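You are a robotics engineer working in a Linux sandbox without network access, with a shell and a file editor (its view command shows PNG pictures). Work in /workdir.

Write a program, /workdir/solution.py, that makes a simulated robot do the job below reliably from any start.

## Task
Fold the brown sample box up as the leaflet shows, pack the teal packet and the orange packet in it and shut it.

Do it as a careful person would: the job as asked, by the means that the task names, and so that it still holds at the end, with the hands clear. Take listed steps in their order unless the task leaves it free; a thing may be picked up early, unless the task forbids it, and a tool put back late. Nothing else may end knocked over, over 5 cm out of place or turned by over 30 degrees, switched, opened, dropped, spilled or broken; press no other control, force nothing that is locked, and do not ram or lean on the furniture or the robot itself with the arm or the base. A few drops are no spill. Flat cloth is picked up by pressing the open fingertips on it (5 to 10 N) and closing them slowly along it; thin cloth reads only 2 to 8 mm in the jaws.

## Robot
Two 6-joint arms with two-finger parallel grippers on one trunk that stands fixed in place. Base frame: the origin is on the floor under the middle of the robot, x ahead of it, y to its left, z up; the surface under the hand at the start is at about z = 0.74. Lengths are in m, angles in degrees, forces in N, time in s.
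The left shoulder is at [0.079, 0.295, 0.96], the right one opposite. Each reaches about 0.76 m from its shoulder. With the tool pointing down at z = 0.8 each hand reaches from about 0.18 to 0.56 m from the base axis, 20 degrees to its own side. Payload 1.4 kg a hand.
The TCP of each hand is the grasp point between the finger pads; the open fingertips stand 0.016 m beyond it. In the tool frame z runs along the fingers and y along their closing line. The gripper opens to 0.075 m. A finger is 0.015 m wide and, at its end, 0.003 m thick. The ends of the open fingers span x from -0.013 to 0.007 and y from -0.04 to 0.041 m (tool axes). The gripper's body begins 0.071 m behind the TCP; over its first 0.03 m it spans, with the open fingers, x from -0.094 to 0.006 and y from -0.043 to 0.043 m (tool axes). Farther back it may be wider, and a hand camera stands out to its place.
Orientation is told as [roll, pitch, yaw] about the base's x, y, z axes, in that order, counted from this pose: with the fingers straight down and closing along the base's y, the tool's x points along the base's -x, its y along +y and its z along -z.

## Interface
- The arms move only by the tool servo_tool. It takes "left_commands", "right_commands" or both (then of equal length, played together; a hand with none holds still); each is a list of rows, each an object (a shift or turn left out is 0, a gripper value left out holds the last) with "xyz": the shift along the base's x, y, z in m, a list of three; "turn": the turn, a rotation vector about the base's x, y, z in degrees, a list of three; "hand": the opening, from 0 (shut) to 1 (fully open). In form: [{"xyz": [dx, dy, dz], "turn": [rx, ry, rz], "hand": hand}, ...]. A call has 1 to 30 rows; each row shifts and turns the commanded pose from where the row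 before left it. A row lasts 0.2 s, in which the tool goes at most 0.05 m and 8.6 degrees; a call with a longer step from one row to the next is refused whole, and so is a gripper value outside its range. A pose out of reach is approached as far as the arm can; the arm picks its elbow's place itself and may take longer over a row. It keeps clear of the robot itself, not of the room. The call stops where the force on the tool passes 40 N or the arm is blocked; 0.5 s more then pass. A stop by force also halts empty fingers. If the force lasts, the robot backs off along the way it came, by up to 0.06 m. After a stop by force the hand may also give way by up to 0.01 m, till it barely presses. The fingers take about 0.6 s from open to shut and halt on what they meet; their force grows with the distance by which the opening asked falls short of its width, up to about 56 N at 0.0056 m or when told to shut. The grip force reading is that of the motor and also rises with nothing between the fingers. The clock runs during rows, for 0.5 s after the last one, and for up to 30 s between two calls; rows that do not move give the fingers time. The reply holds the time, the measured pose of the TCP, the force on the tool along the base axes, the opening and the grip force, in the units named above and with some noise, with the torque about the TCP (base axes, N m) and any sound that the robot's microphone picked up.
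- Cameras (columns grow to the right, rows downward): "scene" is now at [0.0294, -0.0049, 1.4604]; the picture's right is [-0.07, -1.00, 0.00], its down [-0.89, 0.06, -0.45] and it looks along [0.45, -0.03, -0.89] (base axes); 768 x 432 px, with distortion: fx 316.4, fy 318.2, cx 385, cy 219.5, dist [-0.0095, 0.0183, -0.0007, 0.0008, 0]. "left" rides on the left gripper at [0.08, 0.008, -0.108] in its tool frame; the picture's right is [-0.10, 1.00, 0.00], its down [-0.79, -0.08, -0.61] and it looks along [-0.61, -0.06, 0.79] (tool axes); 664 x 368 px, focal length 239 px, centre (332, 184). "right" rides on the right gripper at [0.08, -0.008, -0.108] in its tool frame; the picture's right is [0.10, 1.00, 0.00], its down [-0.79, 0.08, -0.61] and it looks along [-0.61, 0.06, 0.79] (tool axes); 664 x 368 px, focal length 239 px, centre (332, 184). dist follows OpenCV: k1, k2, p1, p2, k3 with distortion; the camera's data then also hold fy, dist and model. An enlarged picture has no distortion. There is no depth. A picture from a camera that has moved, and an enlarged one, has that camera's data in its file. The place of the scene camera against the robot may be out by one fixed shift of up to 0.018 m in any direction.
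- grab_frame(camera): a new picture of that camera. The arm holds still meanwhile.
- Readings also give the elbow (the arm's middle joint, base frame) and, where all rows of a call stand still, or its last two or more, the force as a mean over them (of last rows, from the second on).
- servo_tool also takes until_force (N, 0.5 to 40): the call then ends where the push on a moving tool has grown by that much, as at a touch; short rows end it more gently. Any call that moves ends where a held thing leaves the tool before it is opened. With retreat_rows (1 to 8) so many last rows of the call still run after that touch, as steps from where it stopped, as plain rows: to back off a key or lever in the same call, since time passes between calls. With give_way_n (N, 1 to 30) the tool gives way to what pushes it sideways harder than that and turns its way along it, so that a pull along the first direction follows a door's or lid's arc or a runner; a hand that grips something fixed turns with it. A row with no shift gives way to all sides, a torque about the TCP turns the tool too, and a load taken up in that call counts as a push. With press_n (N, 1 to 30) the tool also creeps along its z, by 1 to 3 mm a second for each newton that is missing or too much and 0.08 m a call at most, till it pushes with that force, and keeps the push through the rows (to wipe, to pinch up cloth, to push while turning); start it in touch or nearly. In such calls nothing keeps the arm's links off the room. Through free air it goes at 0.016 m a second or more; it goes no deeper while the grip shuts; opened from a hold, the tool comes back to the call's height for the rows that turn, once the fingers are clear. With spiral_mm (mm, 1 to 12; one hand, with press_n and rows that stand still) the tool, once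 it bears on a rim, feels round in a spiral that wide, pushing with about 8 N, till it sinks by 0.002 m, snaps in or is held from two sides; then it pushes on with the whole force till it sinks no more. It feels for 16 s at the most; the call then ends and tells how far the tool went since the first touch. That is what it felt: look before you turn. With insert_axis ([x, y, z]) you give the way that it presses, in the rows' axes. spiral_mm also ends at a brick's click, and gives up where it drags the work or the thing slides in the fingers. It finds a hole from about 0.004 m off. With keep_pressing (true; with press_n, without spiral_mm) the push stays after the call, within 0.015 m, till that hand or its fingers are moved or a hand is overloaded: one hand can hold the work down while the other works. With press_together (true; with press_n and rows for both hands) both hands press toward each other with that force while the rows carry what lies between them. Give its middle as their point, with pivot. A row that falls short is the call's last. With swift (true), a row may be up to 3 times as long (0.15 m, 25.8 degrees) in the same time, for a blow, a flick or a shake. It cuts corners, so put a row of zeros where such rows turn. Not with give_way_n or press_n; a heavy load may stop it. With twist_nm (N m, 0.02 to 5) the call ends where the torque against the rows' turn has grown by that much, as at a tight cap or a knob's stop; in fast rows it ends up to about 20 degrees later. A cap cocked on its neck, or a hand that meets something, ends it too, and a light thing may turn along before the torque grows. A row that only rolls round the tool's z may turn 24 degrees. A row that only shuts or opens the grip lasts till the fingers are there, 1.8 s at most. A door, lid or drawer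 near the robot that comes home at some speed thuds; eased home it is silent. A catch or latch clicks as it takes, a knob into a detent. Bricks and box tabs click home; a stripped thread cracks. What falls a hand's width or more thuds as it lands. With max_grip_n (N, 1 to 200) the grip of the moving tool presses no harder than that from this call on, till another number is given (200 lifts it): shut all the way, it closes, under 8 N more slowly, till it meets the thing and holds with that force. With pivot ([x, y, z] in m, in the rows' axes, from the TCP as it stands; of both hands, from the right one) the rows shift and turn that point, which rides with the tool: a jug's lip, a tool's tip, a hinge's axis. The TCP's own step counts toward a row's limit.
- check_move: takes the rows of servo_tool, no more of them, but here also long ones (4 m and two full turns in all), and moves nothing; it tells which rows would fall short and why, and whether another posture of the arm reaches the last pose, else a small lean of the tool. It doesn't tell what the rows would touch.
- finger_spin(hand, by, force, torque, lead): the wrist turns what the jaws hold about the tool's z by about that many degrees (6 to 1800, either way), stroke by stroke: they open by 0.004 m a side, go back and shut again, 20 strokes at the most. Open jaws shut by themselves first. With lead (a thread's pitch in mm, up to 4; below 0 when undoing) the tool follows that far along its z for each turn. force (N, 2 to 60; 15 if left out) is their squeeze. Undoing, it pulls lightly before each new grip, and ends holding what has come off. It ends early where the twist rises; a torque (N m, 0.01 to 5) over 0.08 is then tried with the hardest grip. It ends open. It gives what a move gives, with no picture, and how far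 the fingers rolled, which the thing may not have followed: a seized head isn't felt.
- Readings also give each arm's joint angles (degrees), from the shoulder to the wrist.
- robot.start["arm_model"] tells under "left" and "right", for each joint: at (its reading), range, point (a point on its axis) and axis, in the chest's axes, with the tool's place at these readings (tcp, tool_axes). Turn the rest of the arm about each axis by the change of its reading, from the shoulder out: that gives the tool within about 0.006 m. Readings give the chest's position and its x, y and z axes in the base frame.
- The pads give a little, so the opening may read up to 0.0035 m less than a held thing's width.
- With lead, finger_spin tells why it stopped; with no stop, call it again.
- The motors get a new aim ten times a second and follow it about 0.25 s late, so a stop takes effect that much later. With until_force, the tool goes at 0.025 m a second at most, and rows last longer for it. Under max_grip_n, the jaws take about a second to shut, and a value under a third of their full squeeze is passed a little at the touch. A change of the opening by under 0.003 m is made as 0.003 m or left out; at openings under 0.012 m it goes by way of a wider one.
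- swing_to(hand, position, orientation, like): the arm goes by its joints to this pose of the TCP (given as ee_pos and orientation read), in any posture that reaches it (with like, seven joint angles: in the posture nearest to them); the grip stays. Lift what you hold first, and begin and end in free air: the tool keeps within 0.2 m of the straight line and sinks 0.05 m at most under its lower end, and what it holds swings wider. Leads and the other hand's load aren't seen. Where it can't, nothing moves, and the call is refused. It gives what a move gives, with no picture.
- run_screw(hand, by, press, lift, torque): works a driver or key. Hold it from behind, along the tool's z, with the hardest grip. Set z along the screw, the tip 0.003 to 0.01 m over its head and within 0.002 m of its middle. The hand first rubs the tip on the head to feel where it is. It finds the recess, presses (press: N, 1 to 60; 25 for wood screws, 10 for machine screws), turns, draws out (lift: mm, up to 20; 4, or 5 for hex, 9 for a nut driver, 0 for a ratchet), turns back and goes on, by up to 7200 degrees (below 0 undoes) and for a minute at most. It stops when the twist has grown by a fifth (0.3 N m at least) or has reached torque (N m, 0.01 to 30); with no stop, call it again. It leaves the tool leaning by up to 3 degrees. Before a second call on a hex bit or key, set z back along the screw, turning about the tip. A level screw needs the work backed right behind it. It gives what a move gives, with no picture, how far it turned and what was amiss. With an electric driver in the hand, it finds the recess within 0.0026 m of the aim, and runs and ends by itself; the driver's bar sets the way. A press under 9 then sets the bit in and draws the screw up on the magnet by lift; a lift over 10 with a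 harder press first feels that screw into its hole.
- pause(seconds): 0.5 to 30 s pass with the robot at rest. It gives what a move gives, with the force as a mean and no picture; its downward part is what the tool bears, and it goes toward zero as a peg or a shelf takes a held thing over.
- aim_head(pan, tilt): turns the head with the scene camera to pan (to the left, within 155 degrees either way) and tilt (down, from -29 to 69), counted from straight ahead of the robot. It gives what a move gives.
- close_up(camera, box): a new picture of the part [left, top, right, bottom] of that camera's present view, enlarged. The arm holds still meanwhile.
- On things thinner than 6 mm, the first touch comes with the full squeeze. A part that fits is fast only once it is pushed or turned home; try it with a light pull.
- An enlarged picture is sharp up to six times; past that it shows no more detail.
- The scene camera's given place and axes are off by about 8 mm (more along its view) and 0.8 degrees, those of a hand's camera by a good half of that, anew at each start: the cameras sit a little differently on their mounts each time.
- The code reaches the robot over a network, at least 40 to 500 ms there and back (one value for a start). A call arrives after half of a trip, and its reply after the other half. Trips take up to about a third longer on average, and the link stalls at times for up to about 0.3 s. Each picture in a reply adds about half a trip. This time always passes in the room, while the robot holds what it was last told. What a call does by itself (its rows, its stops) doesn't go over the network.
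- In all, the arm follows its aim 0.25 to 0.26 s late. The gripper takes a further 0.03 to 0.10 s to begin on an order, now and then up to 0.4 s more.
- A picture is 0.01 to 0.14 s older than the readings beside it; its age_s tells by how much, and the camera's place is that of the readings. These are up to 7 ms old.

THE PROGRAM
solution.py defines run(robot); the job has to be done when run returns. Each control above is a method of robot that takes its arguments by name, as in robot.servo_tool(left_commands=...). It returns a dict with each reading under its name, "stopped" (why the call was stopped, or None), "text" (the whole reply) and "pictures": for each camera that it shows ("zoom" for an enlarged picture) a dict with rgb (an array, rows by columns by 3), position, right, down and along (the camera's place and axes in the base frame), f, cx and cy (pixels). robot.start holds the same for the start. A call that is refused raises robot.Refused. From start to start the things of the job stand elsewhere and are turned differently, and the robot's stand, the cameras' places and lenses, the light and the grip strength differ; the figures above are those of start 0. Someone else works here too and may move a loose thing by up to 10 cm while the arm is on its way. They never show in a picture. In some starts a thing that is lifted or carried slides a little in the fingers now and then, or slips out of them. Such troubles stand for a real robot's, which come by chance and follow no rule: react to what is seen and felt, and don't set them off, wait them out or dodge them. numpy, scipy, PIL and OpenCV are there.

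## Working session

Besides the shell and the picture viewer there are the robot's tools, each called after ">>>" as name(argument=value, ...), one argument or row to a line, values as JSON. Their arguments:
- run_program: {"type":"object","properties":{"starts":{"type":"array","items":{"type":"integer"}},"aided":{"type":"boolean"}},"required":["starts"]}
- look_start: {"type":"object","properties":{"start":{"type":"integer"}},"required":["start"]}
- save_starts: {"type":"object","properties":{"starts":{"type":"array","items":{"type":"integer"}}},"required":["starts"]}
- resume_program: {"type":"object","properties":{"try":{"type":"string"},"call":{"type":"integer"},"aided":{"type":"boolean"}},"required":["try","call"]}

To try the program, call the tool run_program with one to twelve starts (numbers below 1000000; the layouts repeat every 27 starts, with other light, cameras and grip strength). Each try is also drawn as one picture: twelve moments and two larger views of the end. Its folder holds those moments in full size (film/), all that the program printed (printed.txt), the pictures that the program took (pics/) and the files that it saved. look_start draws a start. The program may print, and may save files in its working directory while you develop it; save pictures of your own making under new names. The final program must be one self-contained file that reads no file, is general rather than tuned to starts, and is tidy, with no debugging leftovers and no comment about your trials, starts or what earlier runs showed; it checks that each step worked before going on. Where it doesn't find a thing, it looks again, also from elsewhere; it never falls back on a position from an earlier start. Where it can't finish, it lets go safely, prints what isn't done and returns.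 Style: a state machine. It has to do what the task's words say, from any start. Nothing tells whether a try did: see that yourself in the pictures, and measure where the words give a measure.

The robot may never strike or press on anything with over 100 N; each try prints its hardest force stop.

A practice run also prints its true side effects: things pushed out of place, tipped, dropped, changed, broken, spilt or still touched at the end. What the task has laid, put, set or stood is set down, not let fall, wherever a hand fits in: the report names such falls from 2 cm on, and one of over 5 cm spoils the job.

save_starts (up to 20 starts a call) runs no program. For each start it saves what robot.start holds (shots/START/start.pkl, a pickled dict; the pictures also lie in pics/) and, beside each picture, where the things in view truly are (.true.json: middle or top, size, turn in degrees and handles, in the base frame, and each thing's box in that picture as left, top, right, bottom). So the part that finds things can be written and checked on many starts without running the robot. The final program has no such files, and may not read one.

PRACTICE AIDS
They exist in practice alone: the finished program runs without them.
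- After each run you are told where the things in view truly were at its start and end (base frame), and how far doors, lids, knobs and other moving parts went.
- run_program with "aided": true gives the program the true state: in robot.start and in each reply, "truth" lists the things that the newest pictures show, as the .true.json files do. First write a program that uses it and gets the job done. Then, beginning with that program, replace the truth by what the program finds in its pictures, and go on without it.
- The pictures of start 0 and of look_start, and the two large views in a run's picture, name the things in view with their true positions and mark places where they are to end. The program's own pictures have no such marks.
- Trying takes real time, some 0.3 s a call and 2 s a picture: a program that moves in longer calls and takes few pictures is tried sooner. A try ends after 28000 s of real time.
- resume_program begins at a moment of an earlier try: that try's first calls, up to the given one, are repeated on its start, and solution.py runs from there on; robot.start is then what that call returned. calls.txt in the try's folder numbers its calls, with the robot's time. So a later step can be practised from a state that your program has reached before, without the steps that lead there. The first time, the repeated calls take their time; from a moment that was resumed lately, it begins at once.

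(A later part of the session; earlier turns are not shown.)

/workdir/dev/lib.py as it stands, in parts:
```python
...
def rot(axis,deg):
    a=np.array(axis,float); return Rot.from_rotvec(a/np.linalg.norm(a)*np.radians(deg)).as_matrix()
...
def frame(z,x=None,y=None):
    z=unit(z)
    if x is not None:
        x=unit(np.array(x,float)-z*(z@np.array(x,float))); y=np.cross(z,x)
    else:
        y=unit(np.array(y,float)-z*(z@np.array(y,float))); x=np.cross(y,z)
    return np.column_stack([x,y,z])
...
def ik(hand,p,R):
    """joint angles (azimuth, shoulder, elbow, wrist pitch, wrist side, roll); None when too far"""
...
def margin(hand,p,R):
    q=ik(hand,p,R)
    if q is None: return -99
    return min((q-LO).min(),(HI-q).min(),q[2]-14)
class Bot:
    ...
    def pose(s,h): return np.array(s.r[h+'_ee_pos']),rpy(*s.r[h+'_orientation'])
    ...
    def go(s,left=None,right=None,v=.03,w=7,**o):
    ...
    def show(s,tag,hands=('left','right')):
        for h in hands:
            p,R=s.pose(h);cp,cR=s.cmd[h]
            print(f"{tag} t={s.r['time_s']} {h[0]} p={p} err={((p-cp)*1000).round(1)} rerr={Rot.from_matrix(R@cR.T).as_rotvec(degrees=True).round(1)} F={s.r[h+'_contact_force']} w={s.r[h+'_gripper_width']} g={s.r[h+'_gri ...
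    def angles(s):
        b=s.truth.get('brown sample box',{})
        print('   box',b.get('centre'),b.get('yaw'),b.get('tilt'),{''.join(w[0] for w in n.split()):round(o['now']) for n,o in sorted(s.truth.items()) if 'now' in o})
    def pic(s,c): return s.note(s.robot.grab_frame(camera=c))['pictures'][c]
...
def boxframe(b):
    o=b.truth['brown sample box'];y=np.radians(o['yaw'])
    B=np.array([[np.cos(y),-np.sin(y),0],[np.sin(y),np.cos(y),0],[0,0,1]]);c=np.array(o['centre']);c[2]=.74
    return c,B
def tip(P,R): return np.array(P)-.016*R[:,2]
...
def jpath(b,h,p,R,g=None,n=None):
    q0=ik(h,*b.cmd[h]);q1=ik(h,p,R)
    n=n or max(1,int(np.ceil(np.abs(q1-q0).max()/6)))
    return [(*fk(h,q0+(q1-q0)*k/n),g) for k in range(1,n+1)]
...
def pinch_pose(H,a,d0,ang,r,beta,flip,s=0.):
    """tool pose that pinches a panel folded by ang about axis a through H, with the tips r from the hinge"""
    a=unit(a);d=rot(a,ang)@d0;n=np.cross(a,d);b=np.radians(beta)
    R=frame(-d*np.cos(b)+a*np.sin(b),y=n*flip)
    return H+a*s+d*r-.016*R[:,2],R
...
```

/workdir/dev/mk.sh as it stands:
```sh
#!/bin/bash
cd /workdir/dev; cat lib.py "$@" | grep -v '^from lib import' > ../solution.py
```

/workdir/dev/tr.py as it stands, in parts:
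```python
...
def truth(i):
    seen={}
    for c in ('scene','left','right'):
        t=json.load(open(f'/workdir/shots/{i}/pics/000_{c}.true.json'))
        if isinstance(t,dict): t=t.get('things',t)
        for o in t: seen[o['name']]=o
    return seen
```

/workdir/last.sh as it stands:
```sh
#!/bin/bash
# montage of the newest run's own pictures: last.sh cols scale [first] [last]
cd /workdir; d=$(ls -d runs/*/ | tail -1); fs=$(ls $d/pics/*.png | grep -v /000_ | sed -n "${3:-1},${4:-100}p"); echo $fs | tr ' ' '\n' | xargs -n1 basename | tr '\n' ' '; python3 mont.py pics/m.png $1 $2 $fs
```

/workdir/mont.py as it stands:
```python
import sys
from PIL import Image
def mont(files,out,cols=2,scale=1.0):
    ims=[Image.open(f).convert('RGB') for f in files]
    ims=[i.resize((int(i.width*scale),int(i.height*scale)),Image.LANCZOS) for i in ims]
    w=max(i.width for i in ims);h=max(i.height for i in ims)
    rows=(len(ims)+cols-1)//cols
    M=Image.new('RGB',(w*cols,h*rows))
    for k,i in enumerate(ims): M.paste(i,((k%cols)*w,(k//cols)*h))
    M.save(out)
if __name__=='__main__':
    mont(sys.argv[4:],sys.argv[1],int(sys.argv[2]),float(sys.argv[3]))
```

View /workdir/runs/016_start0/film.png

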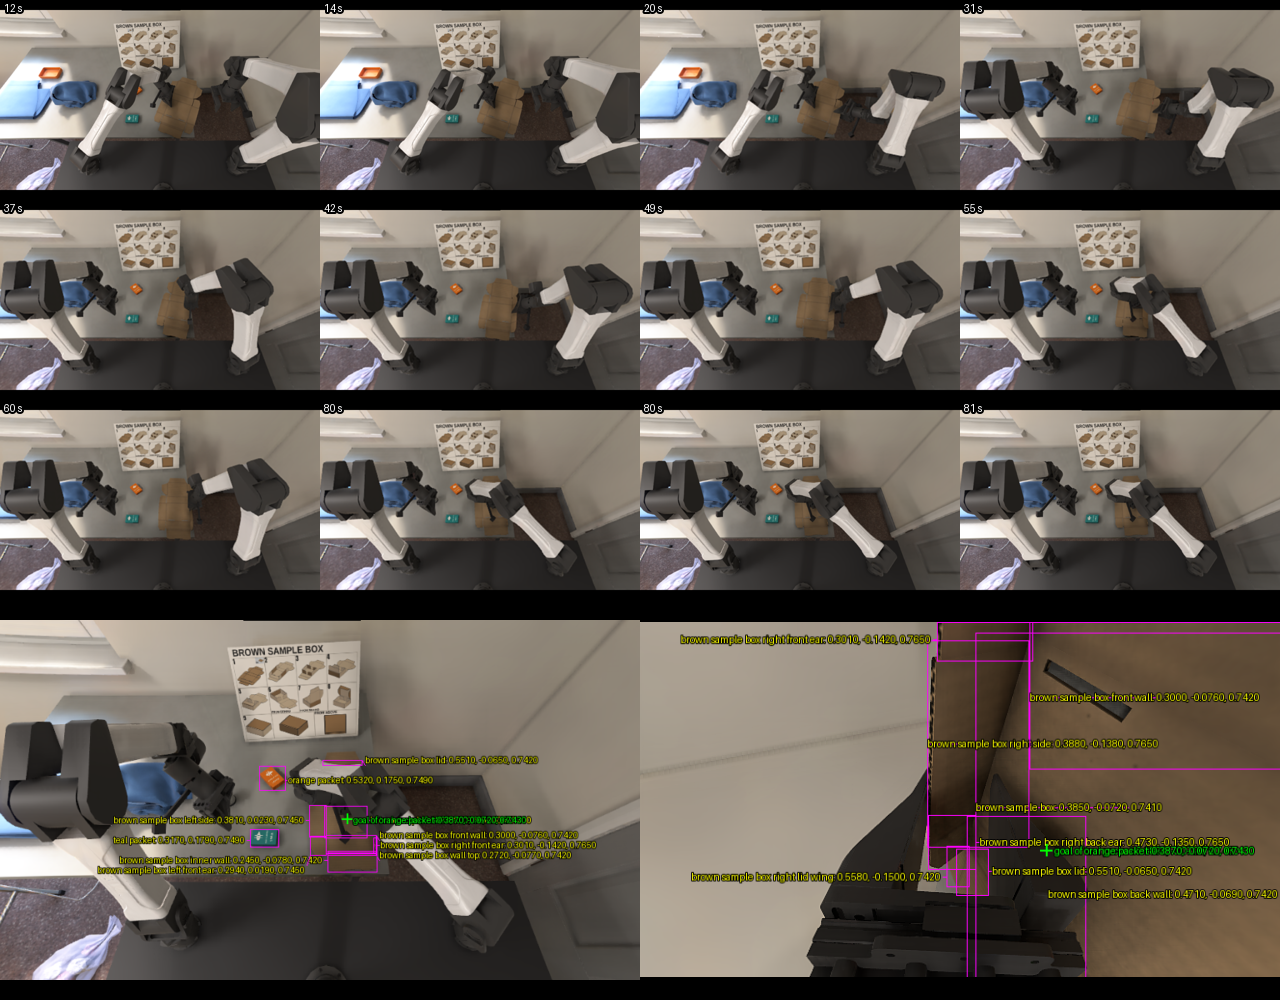

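View /workdir/pics/m.png

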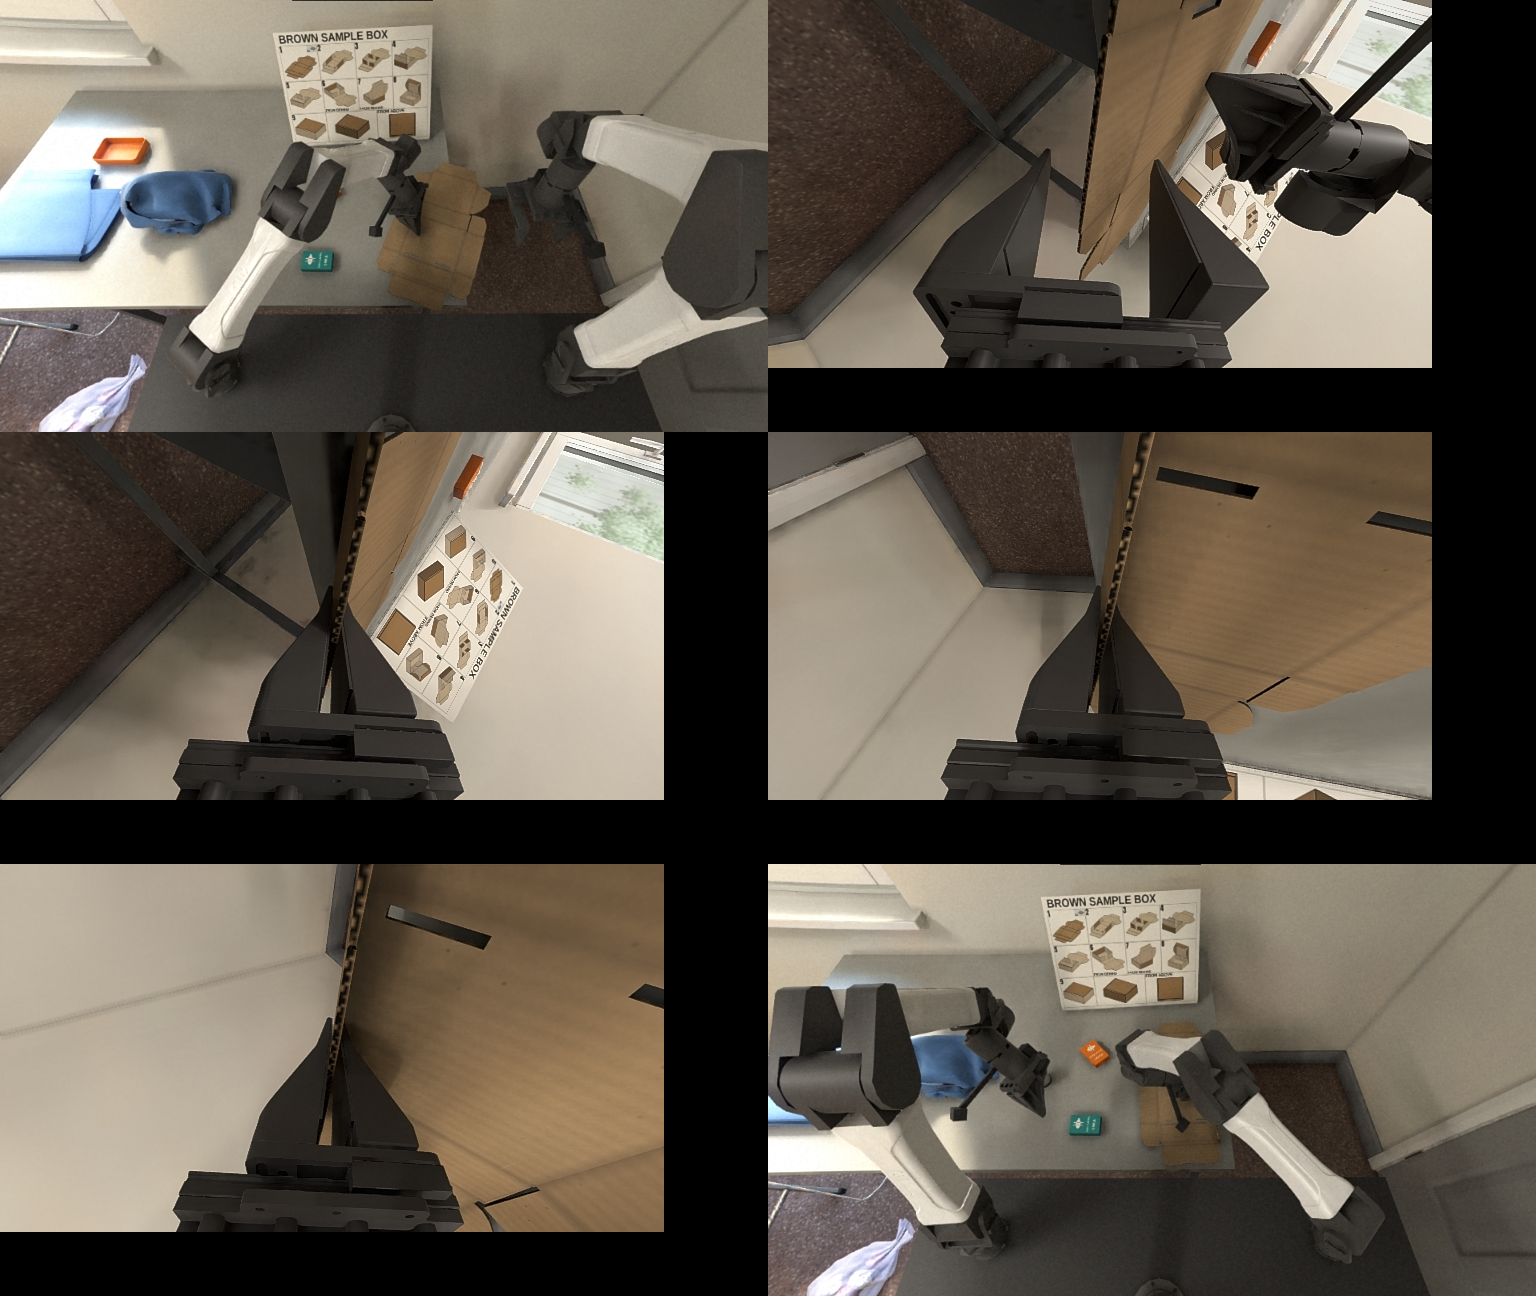

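```bash
cd /workdir; tail -5 runs/016_start0/calls.txt; cat > dev/e8.py <<'EOF'
from lib import *
def run(robot):
    b=Bot(robot)
    b.pic('scene');b.angles()
    c,B=boxframe(b)
    W=lambda x,y,z:c+B@np.array([x,y,z])/1000
    p,R=b.pose('right')
    b.go(right=[(p-.03*R[:,2]+[0,0,.03],R,.6),(p+[0,0,.1],R)]);b.angles()
    c,B=boxframe(b)
    Rl=B@frame([.5,0.2,-1],x=[0,-1,0]);L=lambda x,y,z:(tip(W(x,y,z),Rl),Rl,0.)
    Rr=B@frame([-.35,0.1,-1],y=[1,0,0]);T=lambda x,y,z:(tip(W(x,y,z),Rr),Rr,0.)
    print(ik('left',*L(-20,0,0)[:2]),ik('right',*T(90,0,30)[:2]))
    b.go(left=jpath(b,'left',*L(-20,0,60)),right=jpath(b,'right',*T(125,0,90)))
    b.go(left=[L(-20,0,0),L(-20,0,-35)],right=[T(125,0,35)]);b.angles()
    def s(tag):
        p,R=b.pose('right'); print(tag,(B.T@(p+R@[0,0,.016]-c)*1000).round(1),(B.T@b.r['right_contact_force']).round(1),(B.T@(b.truth['brown sample box']['centre']-c)*1000).round(),b.truth['right side']['now'])
    def arc(a,r,lead): 
        a=np.radians(a);return T(71.5+r*np.cos(a)-lead*np.sin(a),0,r*np.sin(a)+lead*np.cos(a))
    for top,wait in((130,0),(130,20),(160,0),(180,0),(180,20)):
        for a in range(70,top+1,15 if top!=180 else 10):
            b.go(right=[arc(a,34,(a-70)*.2)],v=.012)
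            if a>=top-30:s(a)
        if wait: robot.pause(seconds=wait);s('waited')
        if top==180 and not wait: b.pic('right')
        b.go(right=[arc(top-20,36,0),arc(120,36,-5),arc(90,36,-5),T(115,0,35)],v=.015);s('free')
    robot.pause(seconds=20);b.pic('scene');s('later')
EOF
dev/mk.sh e8.py
```

```text
33 66.2 s servo_tool
34 67.8 s servo_tool
35 69.2 s servo_tool
36 80.0 s pause
37 80.3 s grab_frame
```

>>> resume_program(
  try="runs/016_start0",
  call=37,
  aided=true,
)

```text
start 0: the program ran to its end; ended at 210 s after 56 calls; force stops 0; side effects: sample box right side is still touched; sample box right back ear is still touched; picture: runs/017_start0/film.png
truly, at the start (base frame, m): brown sample box middle [0.386, -0.034, 0.741], turned -114.0 degrees; teal packet middle [0.317, 0.179, 0.749], turned -1.0 degrees; brown sample box inside top [0.388, -0.035, 0.743], turned -114.0 degrees; orange packet middle [0.532, 0.175, 0.749], turned -48.0 degrees; brown sample box right side middle [0.348, -0.122, 0.741], turned to -0.0 degrees (shut 90.0, open 0.0); brown sample box right front ear middle [0.268, -0.086, 0.741], turned to -0.0 degrees (shut 90.0, open 0.0); spool of white cord middle [0.45, 0.31, 0.763], turned 180.0 degrees; brown sample box front wall middle [0.308, 0.0, 0.741], turned to -0.0 degrees (shut 90.0, open 0.0); brown sample box wall top middle [0.283, 0.011, 0.741], turned to -0.0 degrees (shut 90.0, open 0.0); brown sample box right back ear middle [0.426, -0.156, 0.741], turned to 0.0 degrees (shut 90.0, open 0.0); brown sample box inner wall middle [0.258, 0.022, 0.741], turned to 0.0 degrees (shut 90.0, open 0.0); brown sample box left front ear middle [0.345, 0.088, 0.741], turned to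 -0.0 degrees (shut 90.0, open 0.0); brown sample box back wall middle [0.465, -0.069, 0.741], turned to -0.0 degrees (shut 90.0, open 0.0); brown sample box left side middle [0.425, 0.053, 0.741], turned to -0.0 degrees (shut 90.0, open 0.0); brown sample box left back ear middle [0.503, 0.019, 0.741], turned to 0.0 degrees (shut 90.0, open 0.0); brown sample box right lid wing middle [0.507, -0.18, 0.741], turned to 0.0 degrees (shut 90.0, open 0.0)
truly, at the end (base frame, m): brown sample box middle [0.309, -0.267, 0.728], turned -17.0 degrees; teal packet middle [0.317, 0.179, 0.749], turned -1.0 degrees; brown sample box inside top [0.31, -0.265, 0.729], turned -17.0 degrees; orange packet middle [0.532, 0.175, 0.749], turned -48.0 degrees; brown sample box right side middle [0.369, -0.292, 0.754], turned to 103.1 degrees (shut 90.0, open 0.0); brown sample box lid flap middle [0.375, -0.045, 0.798], turned to 1.3 degrees (shut 90.0, open 0.0); brown sample box right back ear middle [0.394, -0.213, 0.776], turned to -1.7 degrees (shut 90.0, open 0.0); brown sample box back wall middle [0.333, -0.187, 0.749], turned to -1.5 degrees (shut 90.0, open 0.0); brown sample box right front ear middle [0.346, -0.373, 0.732], turned to -1.3 degrees (shut 90.0, open 0.0); brown sample box front wall middle [0.286, -0.346, 0.705], turned to -1.1 degrees (shut 90.0, open 0.0); brown sample box lid middle [0.355, -0.113, 0.773], turned to 5.8 degrees (shut 90.0, open 0.0); brown sample box wall top middle [0.278, -0.371, 0.698], turned to -0.2 degrees (shut 90.0, open 0.0); brown sample box right lid wing middle [0.436, -0.136, 0.779], turned to 1.4 degrees (shut 90.0, open 0.0); brown sample box left lid wing middle [0.275, -0.086, 0.77], turned to 1.3 degrees (shut 90.0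, open 0.0); brown sample box left side middle [0.218, -0.239, 0.726], turned to 7.8 degrees (shut 90.0, open 0.0); brown sample box left back ear middle [0.242, -0.16, 0.748], turned to 0.5 degrees (shut 90.0, open 0.0)
truly, parts that move: brown sample box right side turns from 90 (shut) to 0 (open) degrees: -0 at the start, -0 to 139.3 on the way, 103.1 at the end; brown sample box right front ear turns from 90 (shut) to 0 (open) degrees: -0 at the start, -8 to 0.3 on the way, -1.3 at the end; brown sample box front wall turns from 90 (shut) to 0 (open) degrees: -0 at the start, -1.2 to 1 on the way, -1.1 at the end; brown sample box wall top turns from 90 (shut) to 0 (open) degrees: -0 at the start, -0.2 to 0.1 on the way, -0.2 at the end; brown sample box right back ear turns from 90 (shut) to 0 (open) degrees: 0 at the start, -8.2 to 0 on the way, -1.7 at the end; brown sample box inner wall turns from 90 (shut) to 0 (open) degrees: 0 at the start, 0 to 0.1 on the way, 0 at the end; brown sample box left front ear turns from 90 (shut) to 0 (open) degrees: -0 at the start, -0 to 0.5 on the way, 0.4 at the end; brown sample box back wall turns from 90 (shut) to 0 (open) degrees: -0 at the start, -2.1 to 4.5 on the way, -1.5 at the end
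   box [0.385, -0.072, 0.741] -88.0 0 {'bw': 0, 'fw': 0, 'iw': 0, 'lbe': 1, 'lfe': 0, 'ls': 8, 'l': 0, 'rbe': 0, 'rfe': 0, 'rlw': 0, 'rs': 103, 'wt': 0}
   box [0.385, -0.072, 0.741] -88.0 0 {'bw': 0, 'fw': 0, 'iw': 0, 'lbe': 1, 'lfe': 0, 'ls': 8, 'l': 0, 'rbe': 0, 'rfe': 0, 'rlw': 0, 'rs': 86, 'wt': 0}
[-38.8588  45.7154 100.4676   8.2523 -12.5772 -46.1233] [  15.7614   20.1017  135.4469   14.226    17.2832 -165.6473]
   box [0.363, -0.198, 0.784] -44.0 23 {'bw': 4, 'fw': -1, 'iw': 0, 'lbe': 1, 'lfe': 0, 'ls': 8, 'l': 19, 'lf': 0, 'rbe': -6, 'rfe': -1, 'rlw': 2, 'rs': 135, 'wt': 0}
100 [136.6  13.3  48.9] [ 3.5 -4.  21.6] [125. -26.  45.] 135.4
115 [136.6  13.2  48.8] [ 4.2 -4.  21.2] [125. -26.  45.] 135.5
130 [136.6  13.3  48.8] [ 4.7 -3.8 21.8] [125. -26.  45.] 135.5
free [200.3  -1.   18.9] [-1.4  2.2  7.5] [189. -46.  -7.] 119.3
100 [160.5 -13.5  28.1] [ 8.2 -3.7 11. ] [154. -59.   2.] 114.5
115 [153.1 -14.4  28.9] [ 7.8 -1.8 12.6] [148. -61.   3.] 113.7
130 [151.4 -13.9  29.9] [ 8.3 -2.8 13.9] [148. -61.   4.] 113.3
waited [151.4 -13.9  29.9] [ 8.3 -2.8 13.9] [148. -61.   4.] 113.3
free [203.4 -17.3  13.8] [-6.   4.4  2.6] [189. -66. -15.] 114.0
130 [150.5 -22.1  25.5] [ 8.4 -4.1 13.4] [145. -70.  -2.] 111.3
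145 [150.4 -22.   25.6] [ 9.1 -5.1 14.1] [145. -70.  -1.] 111.2
160 [150.  -21.7  25.9] [ 8.2 -5.8 16.6] [145. -69.  -1.] 111.2
free [209.6 -31.4  15.9] [-3.1  5.5 -3.8] [192. -82. -16.] 109.7
150 [149.8 -27.7  25.2] [ 9.7 -4.7 13.6] [143. -76.  -2.] 110.5
160 [149.7 -27.1  25.6] [ 6.8 -4.4 16.6] [143. -75.  -1.] 110.1
170 [150.6 -26.8  24.8] [ 4.4 -3.1 17.1] [144. -75.  -2.] 110.4
180 [152.  -26.4  23.3] [ 4.6 -5.1 20.2] [146. -74.  -3.] 111.0
free [208.5 -32.5  15.5] [-4.   3.8 -3.6] [189. -83. -18.] 108.5
150 [158.4 -34.3  23.2] [10.  -2.4  6.4] [148. -82.  -5.] 110.2
160 [158.  -33.6  23.3] [10.6 -4.8 11. ] [149. -82.  -4.] 110.0
170 [158.  -33.2  23.4] [ 9.7 -4.4 13.7] [149. -82.  -4.] 109.7
180 [158.6 -33.   23.1] [ 5.2 -1.6 15.4] [150. -81.  -4.] 109.8
waited [158.6 -33.   23.1] [ 5.2 -1.6 15.4] [150. -81.  -4.] 109.8
free [212.3 -32.4  27.1] [-4.2  3.3 -3.3] [191. -83. -13.] 103.3
later [212.3 -32.4  27.1] [-4.2  3.3 -3.3] [192. -83. -12.] 103.1
```

```bash
cd /workdir; cat >> dev/lib.py <<'EOF'
def orient(h,P,z,y):
    """of the two hand turns with fingers along z and closing along y, the one farther from the joint limits"""
    Rs=[frame(z,y=s*np.array(y,float)) for s in(1,-1)]
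    R=max(Rs,key=lambda R:margin(h,tip(P,R),R))
    if margin(h,tip(P,R),R)<3: print('POOR',h,P,ik(h,tip(P,R),R))
    return R
EOF
cat > dev/e8.py <<'EOF'
from lib import *
def run(robot):
    b=Bot(robot)
    b.pic('scene');b.angles()
    p,R=b.pose('right')
    b.go(right=[(p-.03*R[:,2]+[0,0,.03],R,.6),(p+[0,0,.1],R)]);b.angles()
    for k in range(3): robot.pause(seconds=5);b.pic('scene');print(b.truth['right side']['now'])
    c,B=boxframe(b)
    W=lambda x,y,z:c+B@np.array([x,y,z])/1000
    Rl=B@frame([.5,0.2,-1],x=[0,-1,0]);L=lambda x,y,z:(tip(W(x,y,z),Rl),Rl,0.)
    Rr=orient('right',W(90,0,30),B@[-.35,0.1,-1],B@[1,0,0]);T=lambda x,y,z:(tip(W(x,y,z),Rr),Rr,0.)
    b.go(left=jpath(b,'left',*L(-20,0,60)),right=jpath(b,'right',*T(125,0,120)))
    b.go(left=[L(-20,0,0),L(-20,0,-35)],right=[T(125,0,35)]);b.angles()
    def s(tag):
        p,R=b.pose('right'); print(tag,(B.T@(p+R@[0,0,.016]-c)*1000).round(1),(B.T@b.r['right_contact_force']).round(1),(B.T@(b.truth['brown sample box']['centre']-c)*1000).round(),b.truth['right side']['now'])
    def arc(a,r,lead): 
        a=np.radians(a);return T(71.5+r*np.cos(a)-lead*np.sin(a),0,r*np.sin(a)+lead*np.cos(a))
    for top,wait in((130,0),(130,20),(160,0),(160,20)):
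        for a in range(70,top+1,15):
            b.go(right=[arc(a,34,(a-70)*.3)],v=.012)
            if a>=top-15:s(a)
        if wait: robot.pause(seconds=wait);s('waited')
        if top==160 and not wait: b.pic('right')
        b.go(right=[arc(top-20,36,0),arc(120,36,-5),arc(90,36,-5),T(115,0,35)],v=.015);s('free')
    robot.pause(seconds=20);b.pic('scene');s('later')
EOF
dev/mk.sh e8.py
```

```text
(no output)
```

>>> resume_program(
  try="runs/016_start0",
  call=37,
  aided=true,
)

```text
start 0: the program ran to its end; ended at 215 s after 43 calls; force stops 1, the hardest at 40 N; side effects: sample box right side is still touched; picture: runs/018_start0/film.png
truly, at the start (base frame, m): brown sample box middle [0.386, -0.034, 0.741], turned -114.0 degrees; teal packet middle [0.317, 0.179, 0.749], turned -1.0 degrees; brown sample box inside top [0.388, -0.035, 0.743], turned -114.0 degrees; orange packet middle [0.532, 0.175, 0.749], turned -48.0 degrees; brown sample box right side middle [0.348, -0.122, 0.741], turned to -0.0 degrees (shut 90.0, open 0.0); brown sample box right front ear middle [0.268, -0.086, 0.741], turned to -0.0 degrees (shut 90.0, open 0.0); spool of white cord middle [0.45, 0.31, 0.763], turned 180.0 degrees; brown sample box front wall middle [0.308, 0.0, 0.741], turned to -0.0 degrees (shut 90.0, open 0.0); brown sample box wall top middle [0.283, 0.011, 0.741], turned to -0.0 degrees (shut 90.0, open 0.0); brown sample box right back ear middle [0.426, -0.156, 0.741], turned to 0.0 degrees (shut 90.0, open 0.0); brown sample box inner wall middle [0.258, 0.022, 0.741], turned to 0.0 degrees (shut 90.0, open 0.0); brown sample box left front ear middle [0.345, 0.088, 0.741], turned to -0.0 degrees (shut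 90.0, open 0.0); brown sample box back wall middle [0.465, -0.069, 0.741], turned to -0.0 degrees (shut 90.0, open 0.0); brown sample box left side middle [0.425, 0.053, 0.741], turned to -0.0 degrees (shut 90.0, open 0.0); brown sample box left back ear middle [0.503, 0.019, 0.741], turned to 0.0 degrees (shut 90.0, open 0.0); brown sample box right lid wing middle [0.507, -0.18, 0.741], turned to 0.0 degrees (shut 90.0, open 0.0)
truly, at the end (base frame, m): brown sample box middle [0.368, -0.172, 0.788], turned -73.0 degrees; teal packet middle [0.317, 0.179, 0.749], turned -1.0 degrees; brown sample box inside top [0.369, -0.173, 0.789], turned -73.0 degrees; orange packet middle [0.532, 0.175, 0.749], turned -48.0 degrees; brown sample box right side middle [0.371, -0.194, 0.742], turned to 151.7 degrees (shut 90.0, open 0.0); brown sample box right back ear middle [0.447, -0.212, 0.741], turned to -51.1 degrees (shut 90.0, open 0.0); brown sample box back wall middle [0.453, -0.17, 0.794], turned to 1.1 degrees (shut 90.0, open 0.0); brown sample box right front ear middle [0.296, -0.218, 0.731], turned to -50.6 degrees (shut 90.0, open 0.0); brown sample box front wall middle [0.282, -0.174, 0.783], turned to 0.1 degrees (shut 90.0, open 0.0); brown sample box left side middle [0.361, -0.154, 0.882], turned to 8.2 degrees (shut 90.0, open 0.0); brown sample box wall top middle [0.255, -0.175, 0.781], turned to -0.2 degrees (shut 90.0, open 0.0); brown sample box left back ear middle [0.446, -0.152, 0.887], turned to 1.0 degrees (shut 90.0, open 0.0); brown sample box inner wall middle [0.228, -0.176, 0.779], turned to 0.0 degrees (shut 90.0, open 0.0); brown sample box left front ear middle [0.274, -0.157, 0.876], turned to 0.4 degrees (shut 90.0, open 0.0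); brown sample box lid middle [0.533, -0.169, 0.799], turned to 0.1 degrees (shut 90.0, open 0.0); brown sample box left lid wing middle [0.53, -0.151, 0.882], turned to 1.4 degrees (shut 90.0, open 0.0)
truly, parts that move: brown sample box right side turns from 90 (shut) to 0 (open) degrees: -0 at the start, -0 to 161.3 on the way, 151.7 at the end; brown sample box right front ear turns from 90 (shut) to 0 (open) degrees: -0 at the start, -73.7 to -0 on the way, -50.6 at the end; brown sample box front wall turns from 90 (shut) to 0 (open) degrees: -0 at the start, -1 to 0.2 on the way, 0.1 at the end; brown sample box wall top turns from 90 (shut) to 0 (open) degrees: -0 at the start, -0.2 to -0 on the way, -0.2 at the end; brown sample box right back ear turns from 90 (shut) to 0 (open) degrees: 0 at the start, -74.1 to 0 on the way, -51.1 at the end; brown sample box inner wall turns from 90 (shut) to 0 (open) degrees: 0 at the start, 0 to 0 on the way, 0 at the end; brown sample box left front ear turns from 90 (shut) to 0 (open) degrees: -0 at the start, -0 to 0.5 on the way, 0.4 at the end; brown sample box back wall turns from 90 (shut) to 0 (open) degrees: -0 at the start, -0.1 to 4.7 on the way, 1.1 at the end
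   box [0.385, -0.072, 0.741] -88.0 0 {'bw': 0, 'fw': 0, 'iw': 0, 'lfe': 0, 'ls': 8, 'l': 0, 'rbe': 0, 'rfe': 0, 'rlw': 0, 'rs': 103, 'wt': 0}
   box [0.385, -0.072, 0.741] -88.0 0 {'bw': 0, 'fw': 0, 'iw': 0, 'lfe': 0, 'ls': 8, 'l': 0, 'rbe': 0, 'rfe': 0, 'rlw': 0, 'rs': 86, 'wt': 0}
85.7
85.7
85.7
   box [0.36, -0.193, 0.706] -80.0 75 {'bw': 2, 'fw': -1, 'iw': 0, 'lfe': 0, 'ls': 8, 'l': 0, 'lf': 0, 'rbe': -15, 'rfe': -14, 'rlw': 0, 'rs': 145, 'wt': 0}
115 [130.6 -18.5 -73.3] [31.9 -9.  17.4] [117. -29. -38.] 151.5
STOPPED stopped in row 2 (right hand): the force on the tool passed its limit at 40 N (the readings are from after the stop); the commanded pose is now the measured one
130 [154.6 -23.8 -71.8] [5.  2.2 0.4] [129. -34. -43.] 153.0
free [120.7 -10.1  16.8] [ 3.3  6.6 -3.8] [102. -24.  48.] 153.8
115 [107.8  -9.3  13.2] [20.5 -7.1  9. ] [ 97. -22.  43.] 160.5
130 [106.9  -8.8  10.6] [21.3 -6.7 13. ] [ 97. -22.  41.] 160.8
waited [106.9  -8.8  10.6] [21.3 -6.7 13. ] [ 97. -22.  41.] 160.8
free [119.7  -8.6  16.4] [ 3.1  3.5 -2.5] [103. -23.  47.] 155.4
145 [108.1  -6.    2.7] [23.2 -6.1 17.5] [ 98. -19.  33.] 161.1
160 [110.8  -4.7  -6.4] [24.  -7.3 21.9] [101. -18.  24.] 161.3
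free [119.   -6.8  15.7] [ 4.6  4.7 -4. ] [104. -21.  47.] 156.4
145 [108.2  -5.3   2.8] [22.7 -4.8 19. ] [ 98. -18.  33.] 161.1
160 [111.   -4.   -6.1] [23.8 -7.7 22.4] [101. -18.  24.] 161.3
waited [111.   -4.   -6.1] [23.8 -7.7 22.4] [101. -18.  24.] 161.3
free [120.   -7.3  17.4] [ 3.9  5.6 -3.9] [103. -22.  48.] 154.7
later [120.   -7.3  17.4] [ 3.9  5.6 -3.9] [100. -21.  48.] 151.7
```

View /workdir/runs/018_start0/film.png

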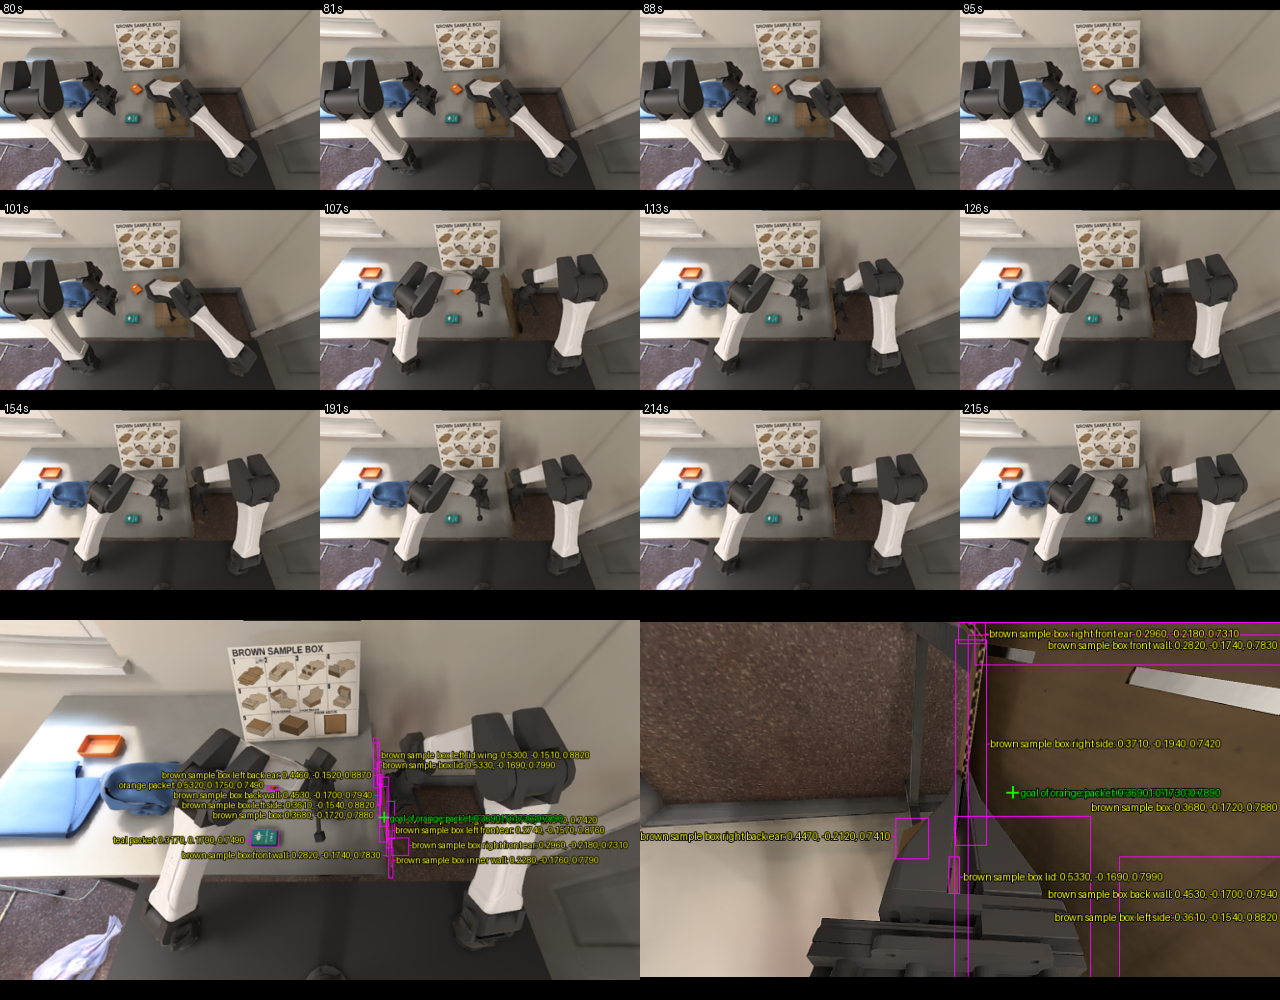

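```bash
cd /workdir; ls runs/018_start0/pics; ./last.sh 2 1 7 20
```

```text
053_scene.json
053_scene.png
054_scene.json
054_scene.png
058_scene.json
058_scene.png
061_scene.json
061_scene.png
064_scene.json
064_scene.png
093_right.json
093_right.png
108_scene.json
108_scene.png
108_scene.png 
```

View /workdir/pics/m.png

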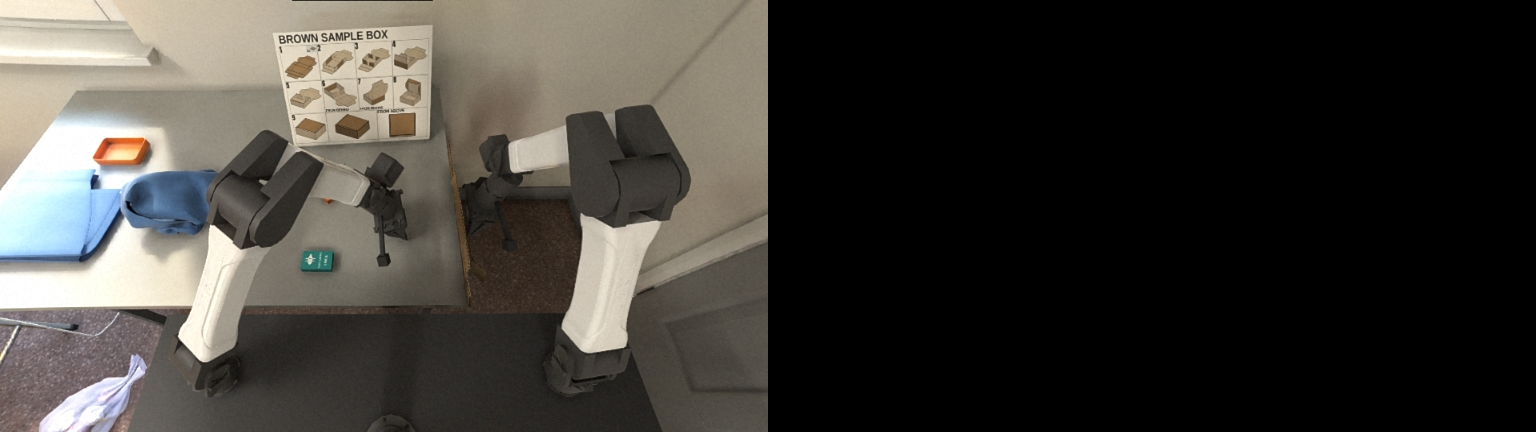

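```bash
cd /workdir/dev; cat > /tmp/t.py <<'EOF'
import sys;sys.path.insert(0,'/workdir/dev')
from lib import *
def fr(c,yaw):
    B=rot([0,0,1],yaw);return np.array([*c,.74])+B@[.0715,0,.0015],-B[:,1],B[:,0]
for c,yaw in(((.371,-.113),-111),((.36,-.05),-90),((.36,-.05),-70),((.33,-.08),-70),((.36,-.05),-50)):
  H,a,d=fr(c,yaw)
  print(c,yaw)
  for be in(-30,-15,0,15,30):
    for f in(1,-1):
      m=[int(margin('right',*pinch_pose(H,a,d,x,.02,be,f))) for x in(20,40,60,90,110,130,140,150)]
      if max(m)>5:print('  ',be,f,m)
EOF
python3 /tmp/t.py
```

```text
(0.371, -0.113) -111
   -30 1 [-32, 6, 11, 35, 52, 30, 15, -1]
   -30 -1 [-65, -34, -1, 1, 5, 11, 14, 9]
   -15 1 [11, 18, 24, 46, 45, 18, 3, -14]
   -15 -1 [-37, -13, -12, -4, 1, 9, 11, -1]
   0 1 [18, 35, 40, 53, 32, 6, -8, -99]
   0 -1 [-40, -34, -25, -11, -2, 6, 0, -13]
   15 1 [18, 36, 55, 37, 18, -5, -25, -99]
   30 1 [17, 33, 34, 20, 4, -21, -99, -99]
(0.36, -0.05) -90
   -30 1 [2, 21, 25, 41, 53, 40, 27, 10]
   -15 1 [20, 37, 40, 56, 48, 23, 8, -11]
   0 1 [18, 38, 58, 47, 29, 5, -13, -99]
   15 1 [22, 38, 41, 27, 10, -23, -99, -99]
   30 1 [-9, 10, 15, 5, -14, -99, -99, -99]
(0.36, -0.05) -70
   -30 1 [17, 36, 41, 43, 50, 40, 31, 23]
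   -15 1 [17, 36, 57, 61, 59, 45, 34, 20]
   0 1 [9, 35, 44, 43, 35, 19, 7, -10]
   15 1 [-99, 5, 18, 19, 10, -10, -99, -99]
(0.33, -0.08) -70
   -30 1 [15, 34, 33, 33, 39, 40, 31, 24]
   -15 1 [19, 36, 51, 50, 56, 46, 38, 28]
   0 1 [10, 36, 48, 49, 42, 28, 18, 4]
   15 1 [-15, 11, 24, 27, 21, 6, -4, -20]
(0.36, -0.05) -50
   -30 1 [16, 31, 50, 50, 47, 47, 38, 28]
   -15 1 [-10, 29, 48, 64, 66, 47, 36, 26]
   0 1 [-99, -3, 22, 39, 42, 39, 34, 24]
   15 1 [-99, -99, -99, 12, 14, 7, -1, -99]
```

```bash
cd /workdir; cat > dev/e7.py <<'EOF'
from lib import *
def run(robot):
    b=Bot(robot)
    b.pic('scene')
    c,B=boxframe(b)
    H=c+B@[.0715,0,.0015];a=-B[:,1];d0=B[:,0];be,f=-18,1
    def P(ang,r,g,dz=0):
        p,R=pinch_pose(H,a,d0,ang,r,be,f)
        if margin('right',p,R)<3:print('POOR',ang)
        return p+[0,0,dz],R,g
    R=P(25,0,0)[1]
    T=lambda x,z,g:(c+B@[x,0,z]-.016*R[:,2],R,g)
    b.go(right=jpath(b,'right',*T(.17,.06,.8)));b.go(right=[T(.16,.01,.8),T(.10,.01,.8)],v=.015);b.show('pre',['right'])
    b.go(left=[(b.pose('left')[0]+[0,0,.07],None),(np.array([.3,.3,.95]),None)])
    b.go(right=[P(25,.02,.4)]*2+[P(25,.02,0.)]*4);b.show('pinch',['right']);b.angles()
    b.go(right=[P(x,.02,0.,-.008) for x in range(25,61,5)])
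    B=rot([0,0,1],-70);c=np.array([.35,-.04,.74]);H=c+B@[.0715,0,.0015];a=-B[:,1];d0=B[:,0]
    b.go(right=[P(60,.02,0.,.003)],v=.015,w=4);b.show('moved',['right']);b.angles()
    last=60
    for ang,wait in ((90,0),(90,20),(120,0),(120,20),(140,0),(140,20)):
        b.go(right=[P(x,.02,0.,-.008) for x in np.arange(last,ang+1,5)]);b.show(f'at {ang}',['right']);b.angles()
        if wait:robot.pause(seconds=wait)
        b.go(right=[P(.85*ang,.02,0.,-.004)]+[P(.85*ang,.02,.3)]*2+[P(.7*ang,.028,.6),P(.65*ang,.035,.9)],v=.02);b.pic('scene');b.angles()
        c,B=boxframe(b);H=c+B@[.0715,0,.0015];a=-B[:,1];d0=B[:,0]
        last=b.truth['right side']['now']
        if (ang,wait)!=(140,20):b.go(right=[P(last,.02,.4)]*2+[P(last,.02,0.)]*4)
    b.go(right=[P(last,.04,.8),P(last,.12,.8)]);b.angles()
    robot.pause(seconds=20);b.pic('scene');b.angles()
EOF
dev/mk.sh e7.py
```

```text
(no output)
```

>>> resume_program(
  try="runs/010_start0",
  call=10,
  aided=true,
)

```text
start 0: the program ran to its end; ended at 168 s after 36 calls; force stops 0; side effects: none; picture: runs/019_start0/film.png
truly, at the start (base frame, m): brown sample box middle [0.386, -0.034, 0.741], turned -114.0 degrees; teal packet middle [0.317, 0.179, 0.749], turned -1.0 degrees; brown sample box inside top [0.388, -0.035, 0.743], turned -114.0 degrees; orange packet middle [0.532, 0.175, 0.749], turned -48.0 degrees; brown sample box right side middle [0.348, -0.122, 0.741], turned to -0.0 degrees (shut 90.0, open 0.0); brown sample box right front ear middle [0.268, -0.086, 0.741], turned to -0.0 degrees (shut 90.0, open 0.0); spool of white cord middle [0.45, 0.31, 0.763], turned 180.0 degrees; brown sample box front wall middle [0.308, 0.0, 0.741], turned to -0.0 degrees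 (shut 90.0, open 0.0); brown sample box wall top middle [0.283, 0.011, 0.741], turned to -0.0 degrees (shut 90.0, open 0.0); brown sample box right back ear middle [0.426, -0.156, 0.741], turned to 0.0 degrees (shut 90.0, open 0.0); brown sample box inner wall middle [0.258, 0.022, 0.741], turned to 0.0 degrees (shut 90.0, open 0.0); brown sample box left front ear middle [0.345, 0.088, 0.741], turned to -0.0 degrees (shut 90.0, open 0.0); brown sample box back wall middle [0.465, -0.069, 0.741], turned to -0.0 degrees (shut 90.0, open 0.0); brown sample box left side middle [0.425, 0.053, 0.741], turned to -0.0 degrees (shut 90.0, open 0.0); brown sample box left back ear middle [0.503, 0.019, 0.741], turned to 0.0 degrees (shut 90.0, open 0.0); brown sample box right lid wing middle [0.507, -0.18, 0.741], turned to 0.0 degrees (shut 90.0, open 0.0)
truly, at the end (base frame, m): brown sample box middle [0.395, -0.059, 0.742], turned -54.0 degrees; teal packet middle [0.317, 0.179, 0.749], turned -1.0 degrees; brown sample box inside top [0.396, -0.058, 0.743], turned -54.0 degrees; orange packet middle [0.532, 0.176, 0.749], turned -48.0 degrees; brown sample box right side middle [0.437, -0.117, 0.766], turned to 89.0 degrees (shut 90.0, open 0.0); brown sample box right back ear middle [0.51, -0.073, 0.765], turned to -15.0 degrees (shut 90.0, open 0.0); brown sample box right front ear middle [0.372, -0.174, 0.765], turned to -14.7 degrees (shut 90.0, open 0.0); brown sample box back wall middle [0.464, -0.008, 0.742], turned to 0.0 degrees (shut 90.0, open 0.0); brown sample box front wall middle [0.326, -0.109, 0.742], turned to 0.1 degrees (shut 90.0, open 0.0); brown sample box wall top middle [0.304, -0.126, 0.742], turned to 0.1 degrees (shut 90.0, open 0.0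); brown sample box right lid wing middle [0.581, -0.027, 0.742], turned to 0.1 degrees (shut 90.0, open 0.0); brown sample box inner wall middle [0.282, -0.142, 0.742], turned to 0.1 degrees (shut 90.0, open 0.0); brown sample box left side middle [0.339, 0.018, 0.742], turned to 1.2 degrees (shut 90.0, open 0.0); brown sample box lid middle [0.529, 0.039, 0.742], turned to -0.0 degrees (shut 90.0, open 0.0); spool of white cord middle [0.45, 0.31, 0.763], turned 180.0 degrees; brown sample box left back ear middle [0.407, 0.068, 0.743], turned to 1.2 degrees (shut 90.0, open 0.0)
truly, parts that move: brown sample box right side turns from 90 (shut) to 0 (open) degrees: -0 at the start, -0 to 149 on the way, 89 at the end; brown sample box right front ear turns from 90 (shut) to 0 (open) degrees: -0 at the start, -30 to 0.2 on the way, -14.7 at the end; brown sample box front wall turns from 90 (shut) to 0 (open) degrees: -0 at the start, -1 to 0.4 on the way, 0.1 at the end; brown sample box wall top turns from 90 (shut) to 0 (open) degrees: -0 at the start, -0 to 0.1 on the way, 0.1 at the end; brown sample box right back ear turns from 90 (shut) to 0 (open) degrees: 0 at the start, -30.6 to 0 on the way, -15 at the end; brown sample box inner wall turns from 90 (shut) to 0 (open) degrees: 0 at the start, 0 to 0.1 on the way, 0.1 at the end; brown sample box left front ear turns from 90 (shut) to 0 (open) degrees: -0 at the start, -0 to 0.3 on the way, 0.1 at the end; brown sample box back wall turns from 90 (shut) to 0 (open) degrees: -0 at the start, -0.1 to 3.2 on the way, 0 at the end
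2.6, -1.4, 7.4] w=0.0021 g=56.0
   box [0.362, -0.048, 0.742] -64.0 0 {'bw': 0, 'fw': 0, 'iw': 0, 'lbe': 1, 'lfe': 0, 'llw': 0, 'ls': 0, 'l': 0, 'rbe': 0, 'rfe': 0, 'rlw': 0, 'rs': 99, 'wt': 0}
   box [0.36, -0.046, 0.742] -64.0 0 {'bw': 0, 'fw': 0, 'iw': 0, 'lbe': 1, 'lfe': 0, 'llw': 0, 'ls': 0, 'l': 0, 'rbe': 0, 'rfe': 0, 'rlw': 0, 'rs': 57, 'wt': 0}
at 120 t=71.5 r p=[ 0.3987 -0.0924  0.7647] err=[18.9  5.6 -0.1] rerr=[-9.1 -2.7 -3. ] F=[-2.4, -2.9, 4.2] w=0.0021 g=56.0
   box [0.374, -0.056, 0.744] -61.0 2 {'bw': 2, 'fw': 0, 'iw': 0, 'lbe': 2, 'lfe': 0, 'llw': 0, 'ls': 0, 'l': 0, 'rbe': -3, 'rfe': 0, 'rlw': 0, 'rs': 128, 'wt': 0}
   box [0.368, -0.048, 0.742] -62.0 0 {'bw': 0, 'fw': 0, 'iw': 0, 'lbe': 1, 'lfe': 0, 'llw': 0, 'ls': 0, 'l': 0, 'rbe': -1, 'rfe': 0, 'rlw': 0, 'rs': 66, 'wt': 0}
at 120 t=80.1 r p=[ 0.4071 -0.0958  0.7656] err=[17.1  4.   0.4] rerr=[-9.9 -2.6 -2.8] F=[-5.2, -7.2, 3.6] w=0.0021 g=55.7
   box [0.381, -0.061, 0.744] -58.0 2 {'bw': 2, 'fw': 0, 'iw': 0, 'lbe': 2, 'lfe': 0, 'llw': 0, 'ls': 0, 'l': 0, 'rbe': -3, 'rfe': 0, 'rlw': 0, 'rs': 127, 'wt': 0}
   box [0.374, -0.05, 0.742] -59.0 0 {'bw': 0, 'fw': 0, 'iw': 0, 'lbe': 1, 'lfe': 0, 'llw': 0, 'ls': 0, 'l': 0, 'rbe': -1, 'rfe': 0, 'rlw': 0, 'rs': 75, 'wt': 0}
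at 140 t=110.3 r p=[ 0.4138 -0.084   0.7685] err=[21.2  6.6 12.5] rerr=[-8.2 -5.6 -4.5] F=[-3.8, -10.0, 10.0] w=0.0024 g=55.9
   box [0.395, -0.057, 0.751] -56.0 6 {'bw': 3, 'fw': -1, 'iw': 0, 'lbe': 2, 'lfe': 0, 'llw': 0, 'ls': 6, 'l': 1, 'rbe': -11, 'rfe': -10, 'rlw': 0, 'rs': 144, 'wt': 0}
   box [0.383, -0.053, 0.742] -57.0 0 {'bw': 0, 'fw': 0, 'iw': 0, 'lbe': 1, 'lfe': 0, 'llw': 0, 'ls': 1, 'l': 0, 'rbe': -4, 'rfe': -4, 'rlw': 0, 'rs': 81, 'wt': 0}
at 140 t=119.8 r p=[ 0.4239 -0.0873  0.7674] err=[20.9  5.5 11.6] rerr=[-8.2 -5.6 -4.6] F=[-4.0, -8.2, 9.4] w=0.0024 g=56.1
   box [0.404, -0.061, 0.75] -53.0 6 {'bw': 3, 'fw': 0, 'iw': 0, 'lbe': 2, 'lfe': 0, 'llw': 0, 'ls': 5, 'l': 1, 'rbe': -14, 'rfe': -14, 'rlw': 0, 'rs': 145, 'wt': 0}
   box [0.395, -0.059, 0.742] -54.0 0 {'bw': 0, 'fw': 0, 'iw': 0, 'lbe': 1, 'lfe': 0, 'llw': 0, 'ls': 1, 'l': 0, 'rbe': -15, 'rfe': -15, 'rlw': 0, 'rs': 89, 'wt': 0}
   box [0.395, -0.059, 0.742] -54.0 0 {'bw': 0, 'fw': 0, 'iw': 0, 'lbe': 1, 'lfe': 0, 'llw': 0, 'ls': 1, 'l': 0, 'rbe': -15, 'rfe': -15, 'rlw': 0, 'rs': 89, 'wt': 0}
   box [0.395, -0.059, 0.742] -54.0 0 {'bw': 0, 'fw': 0, 'iw': 0, 'lbe': 1, 'lfe': 0, 'llw': 0, 'ls': 1, 'l': 0, 'rbe': -15, 'rfe': -15, 'rlw': 0, 'rs': 89, 'wt': 0}
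```

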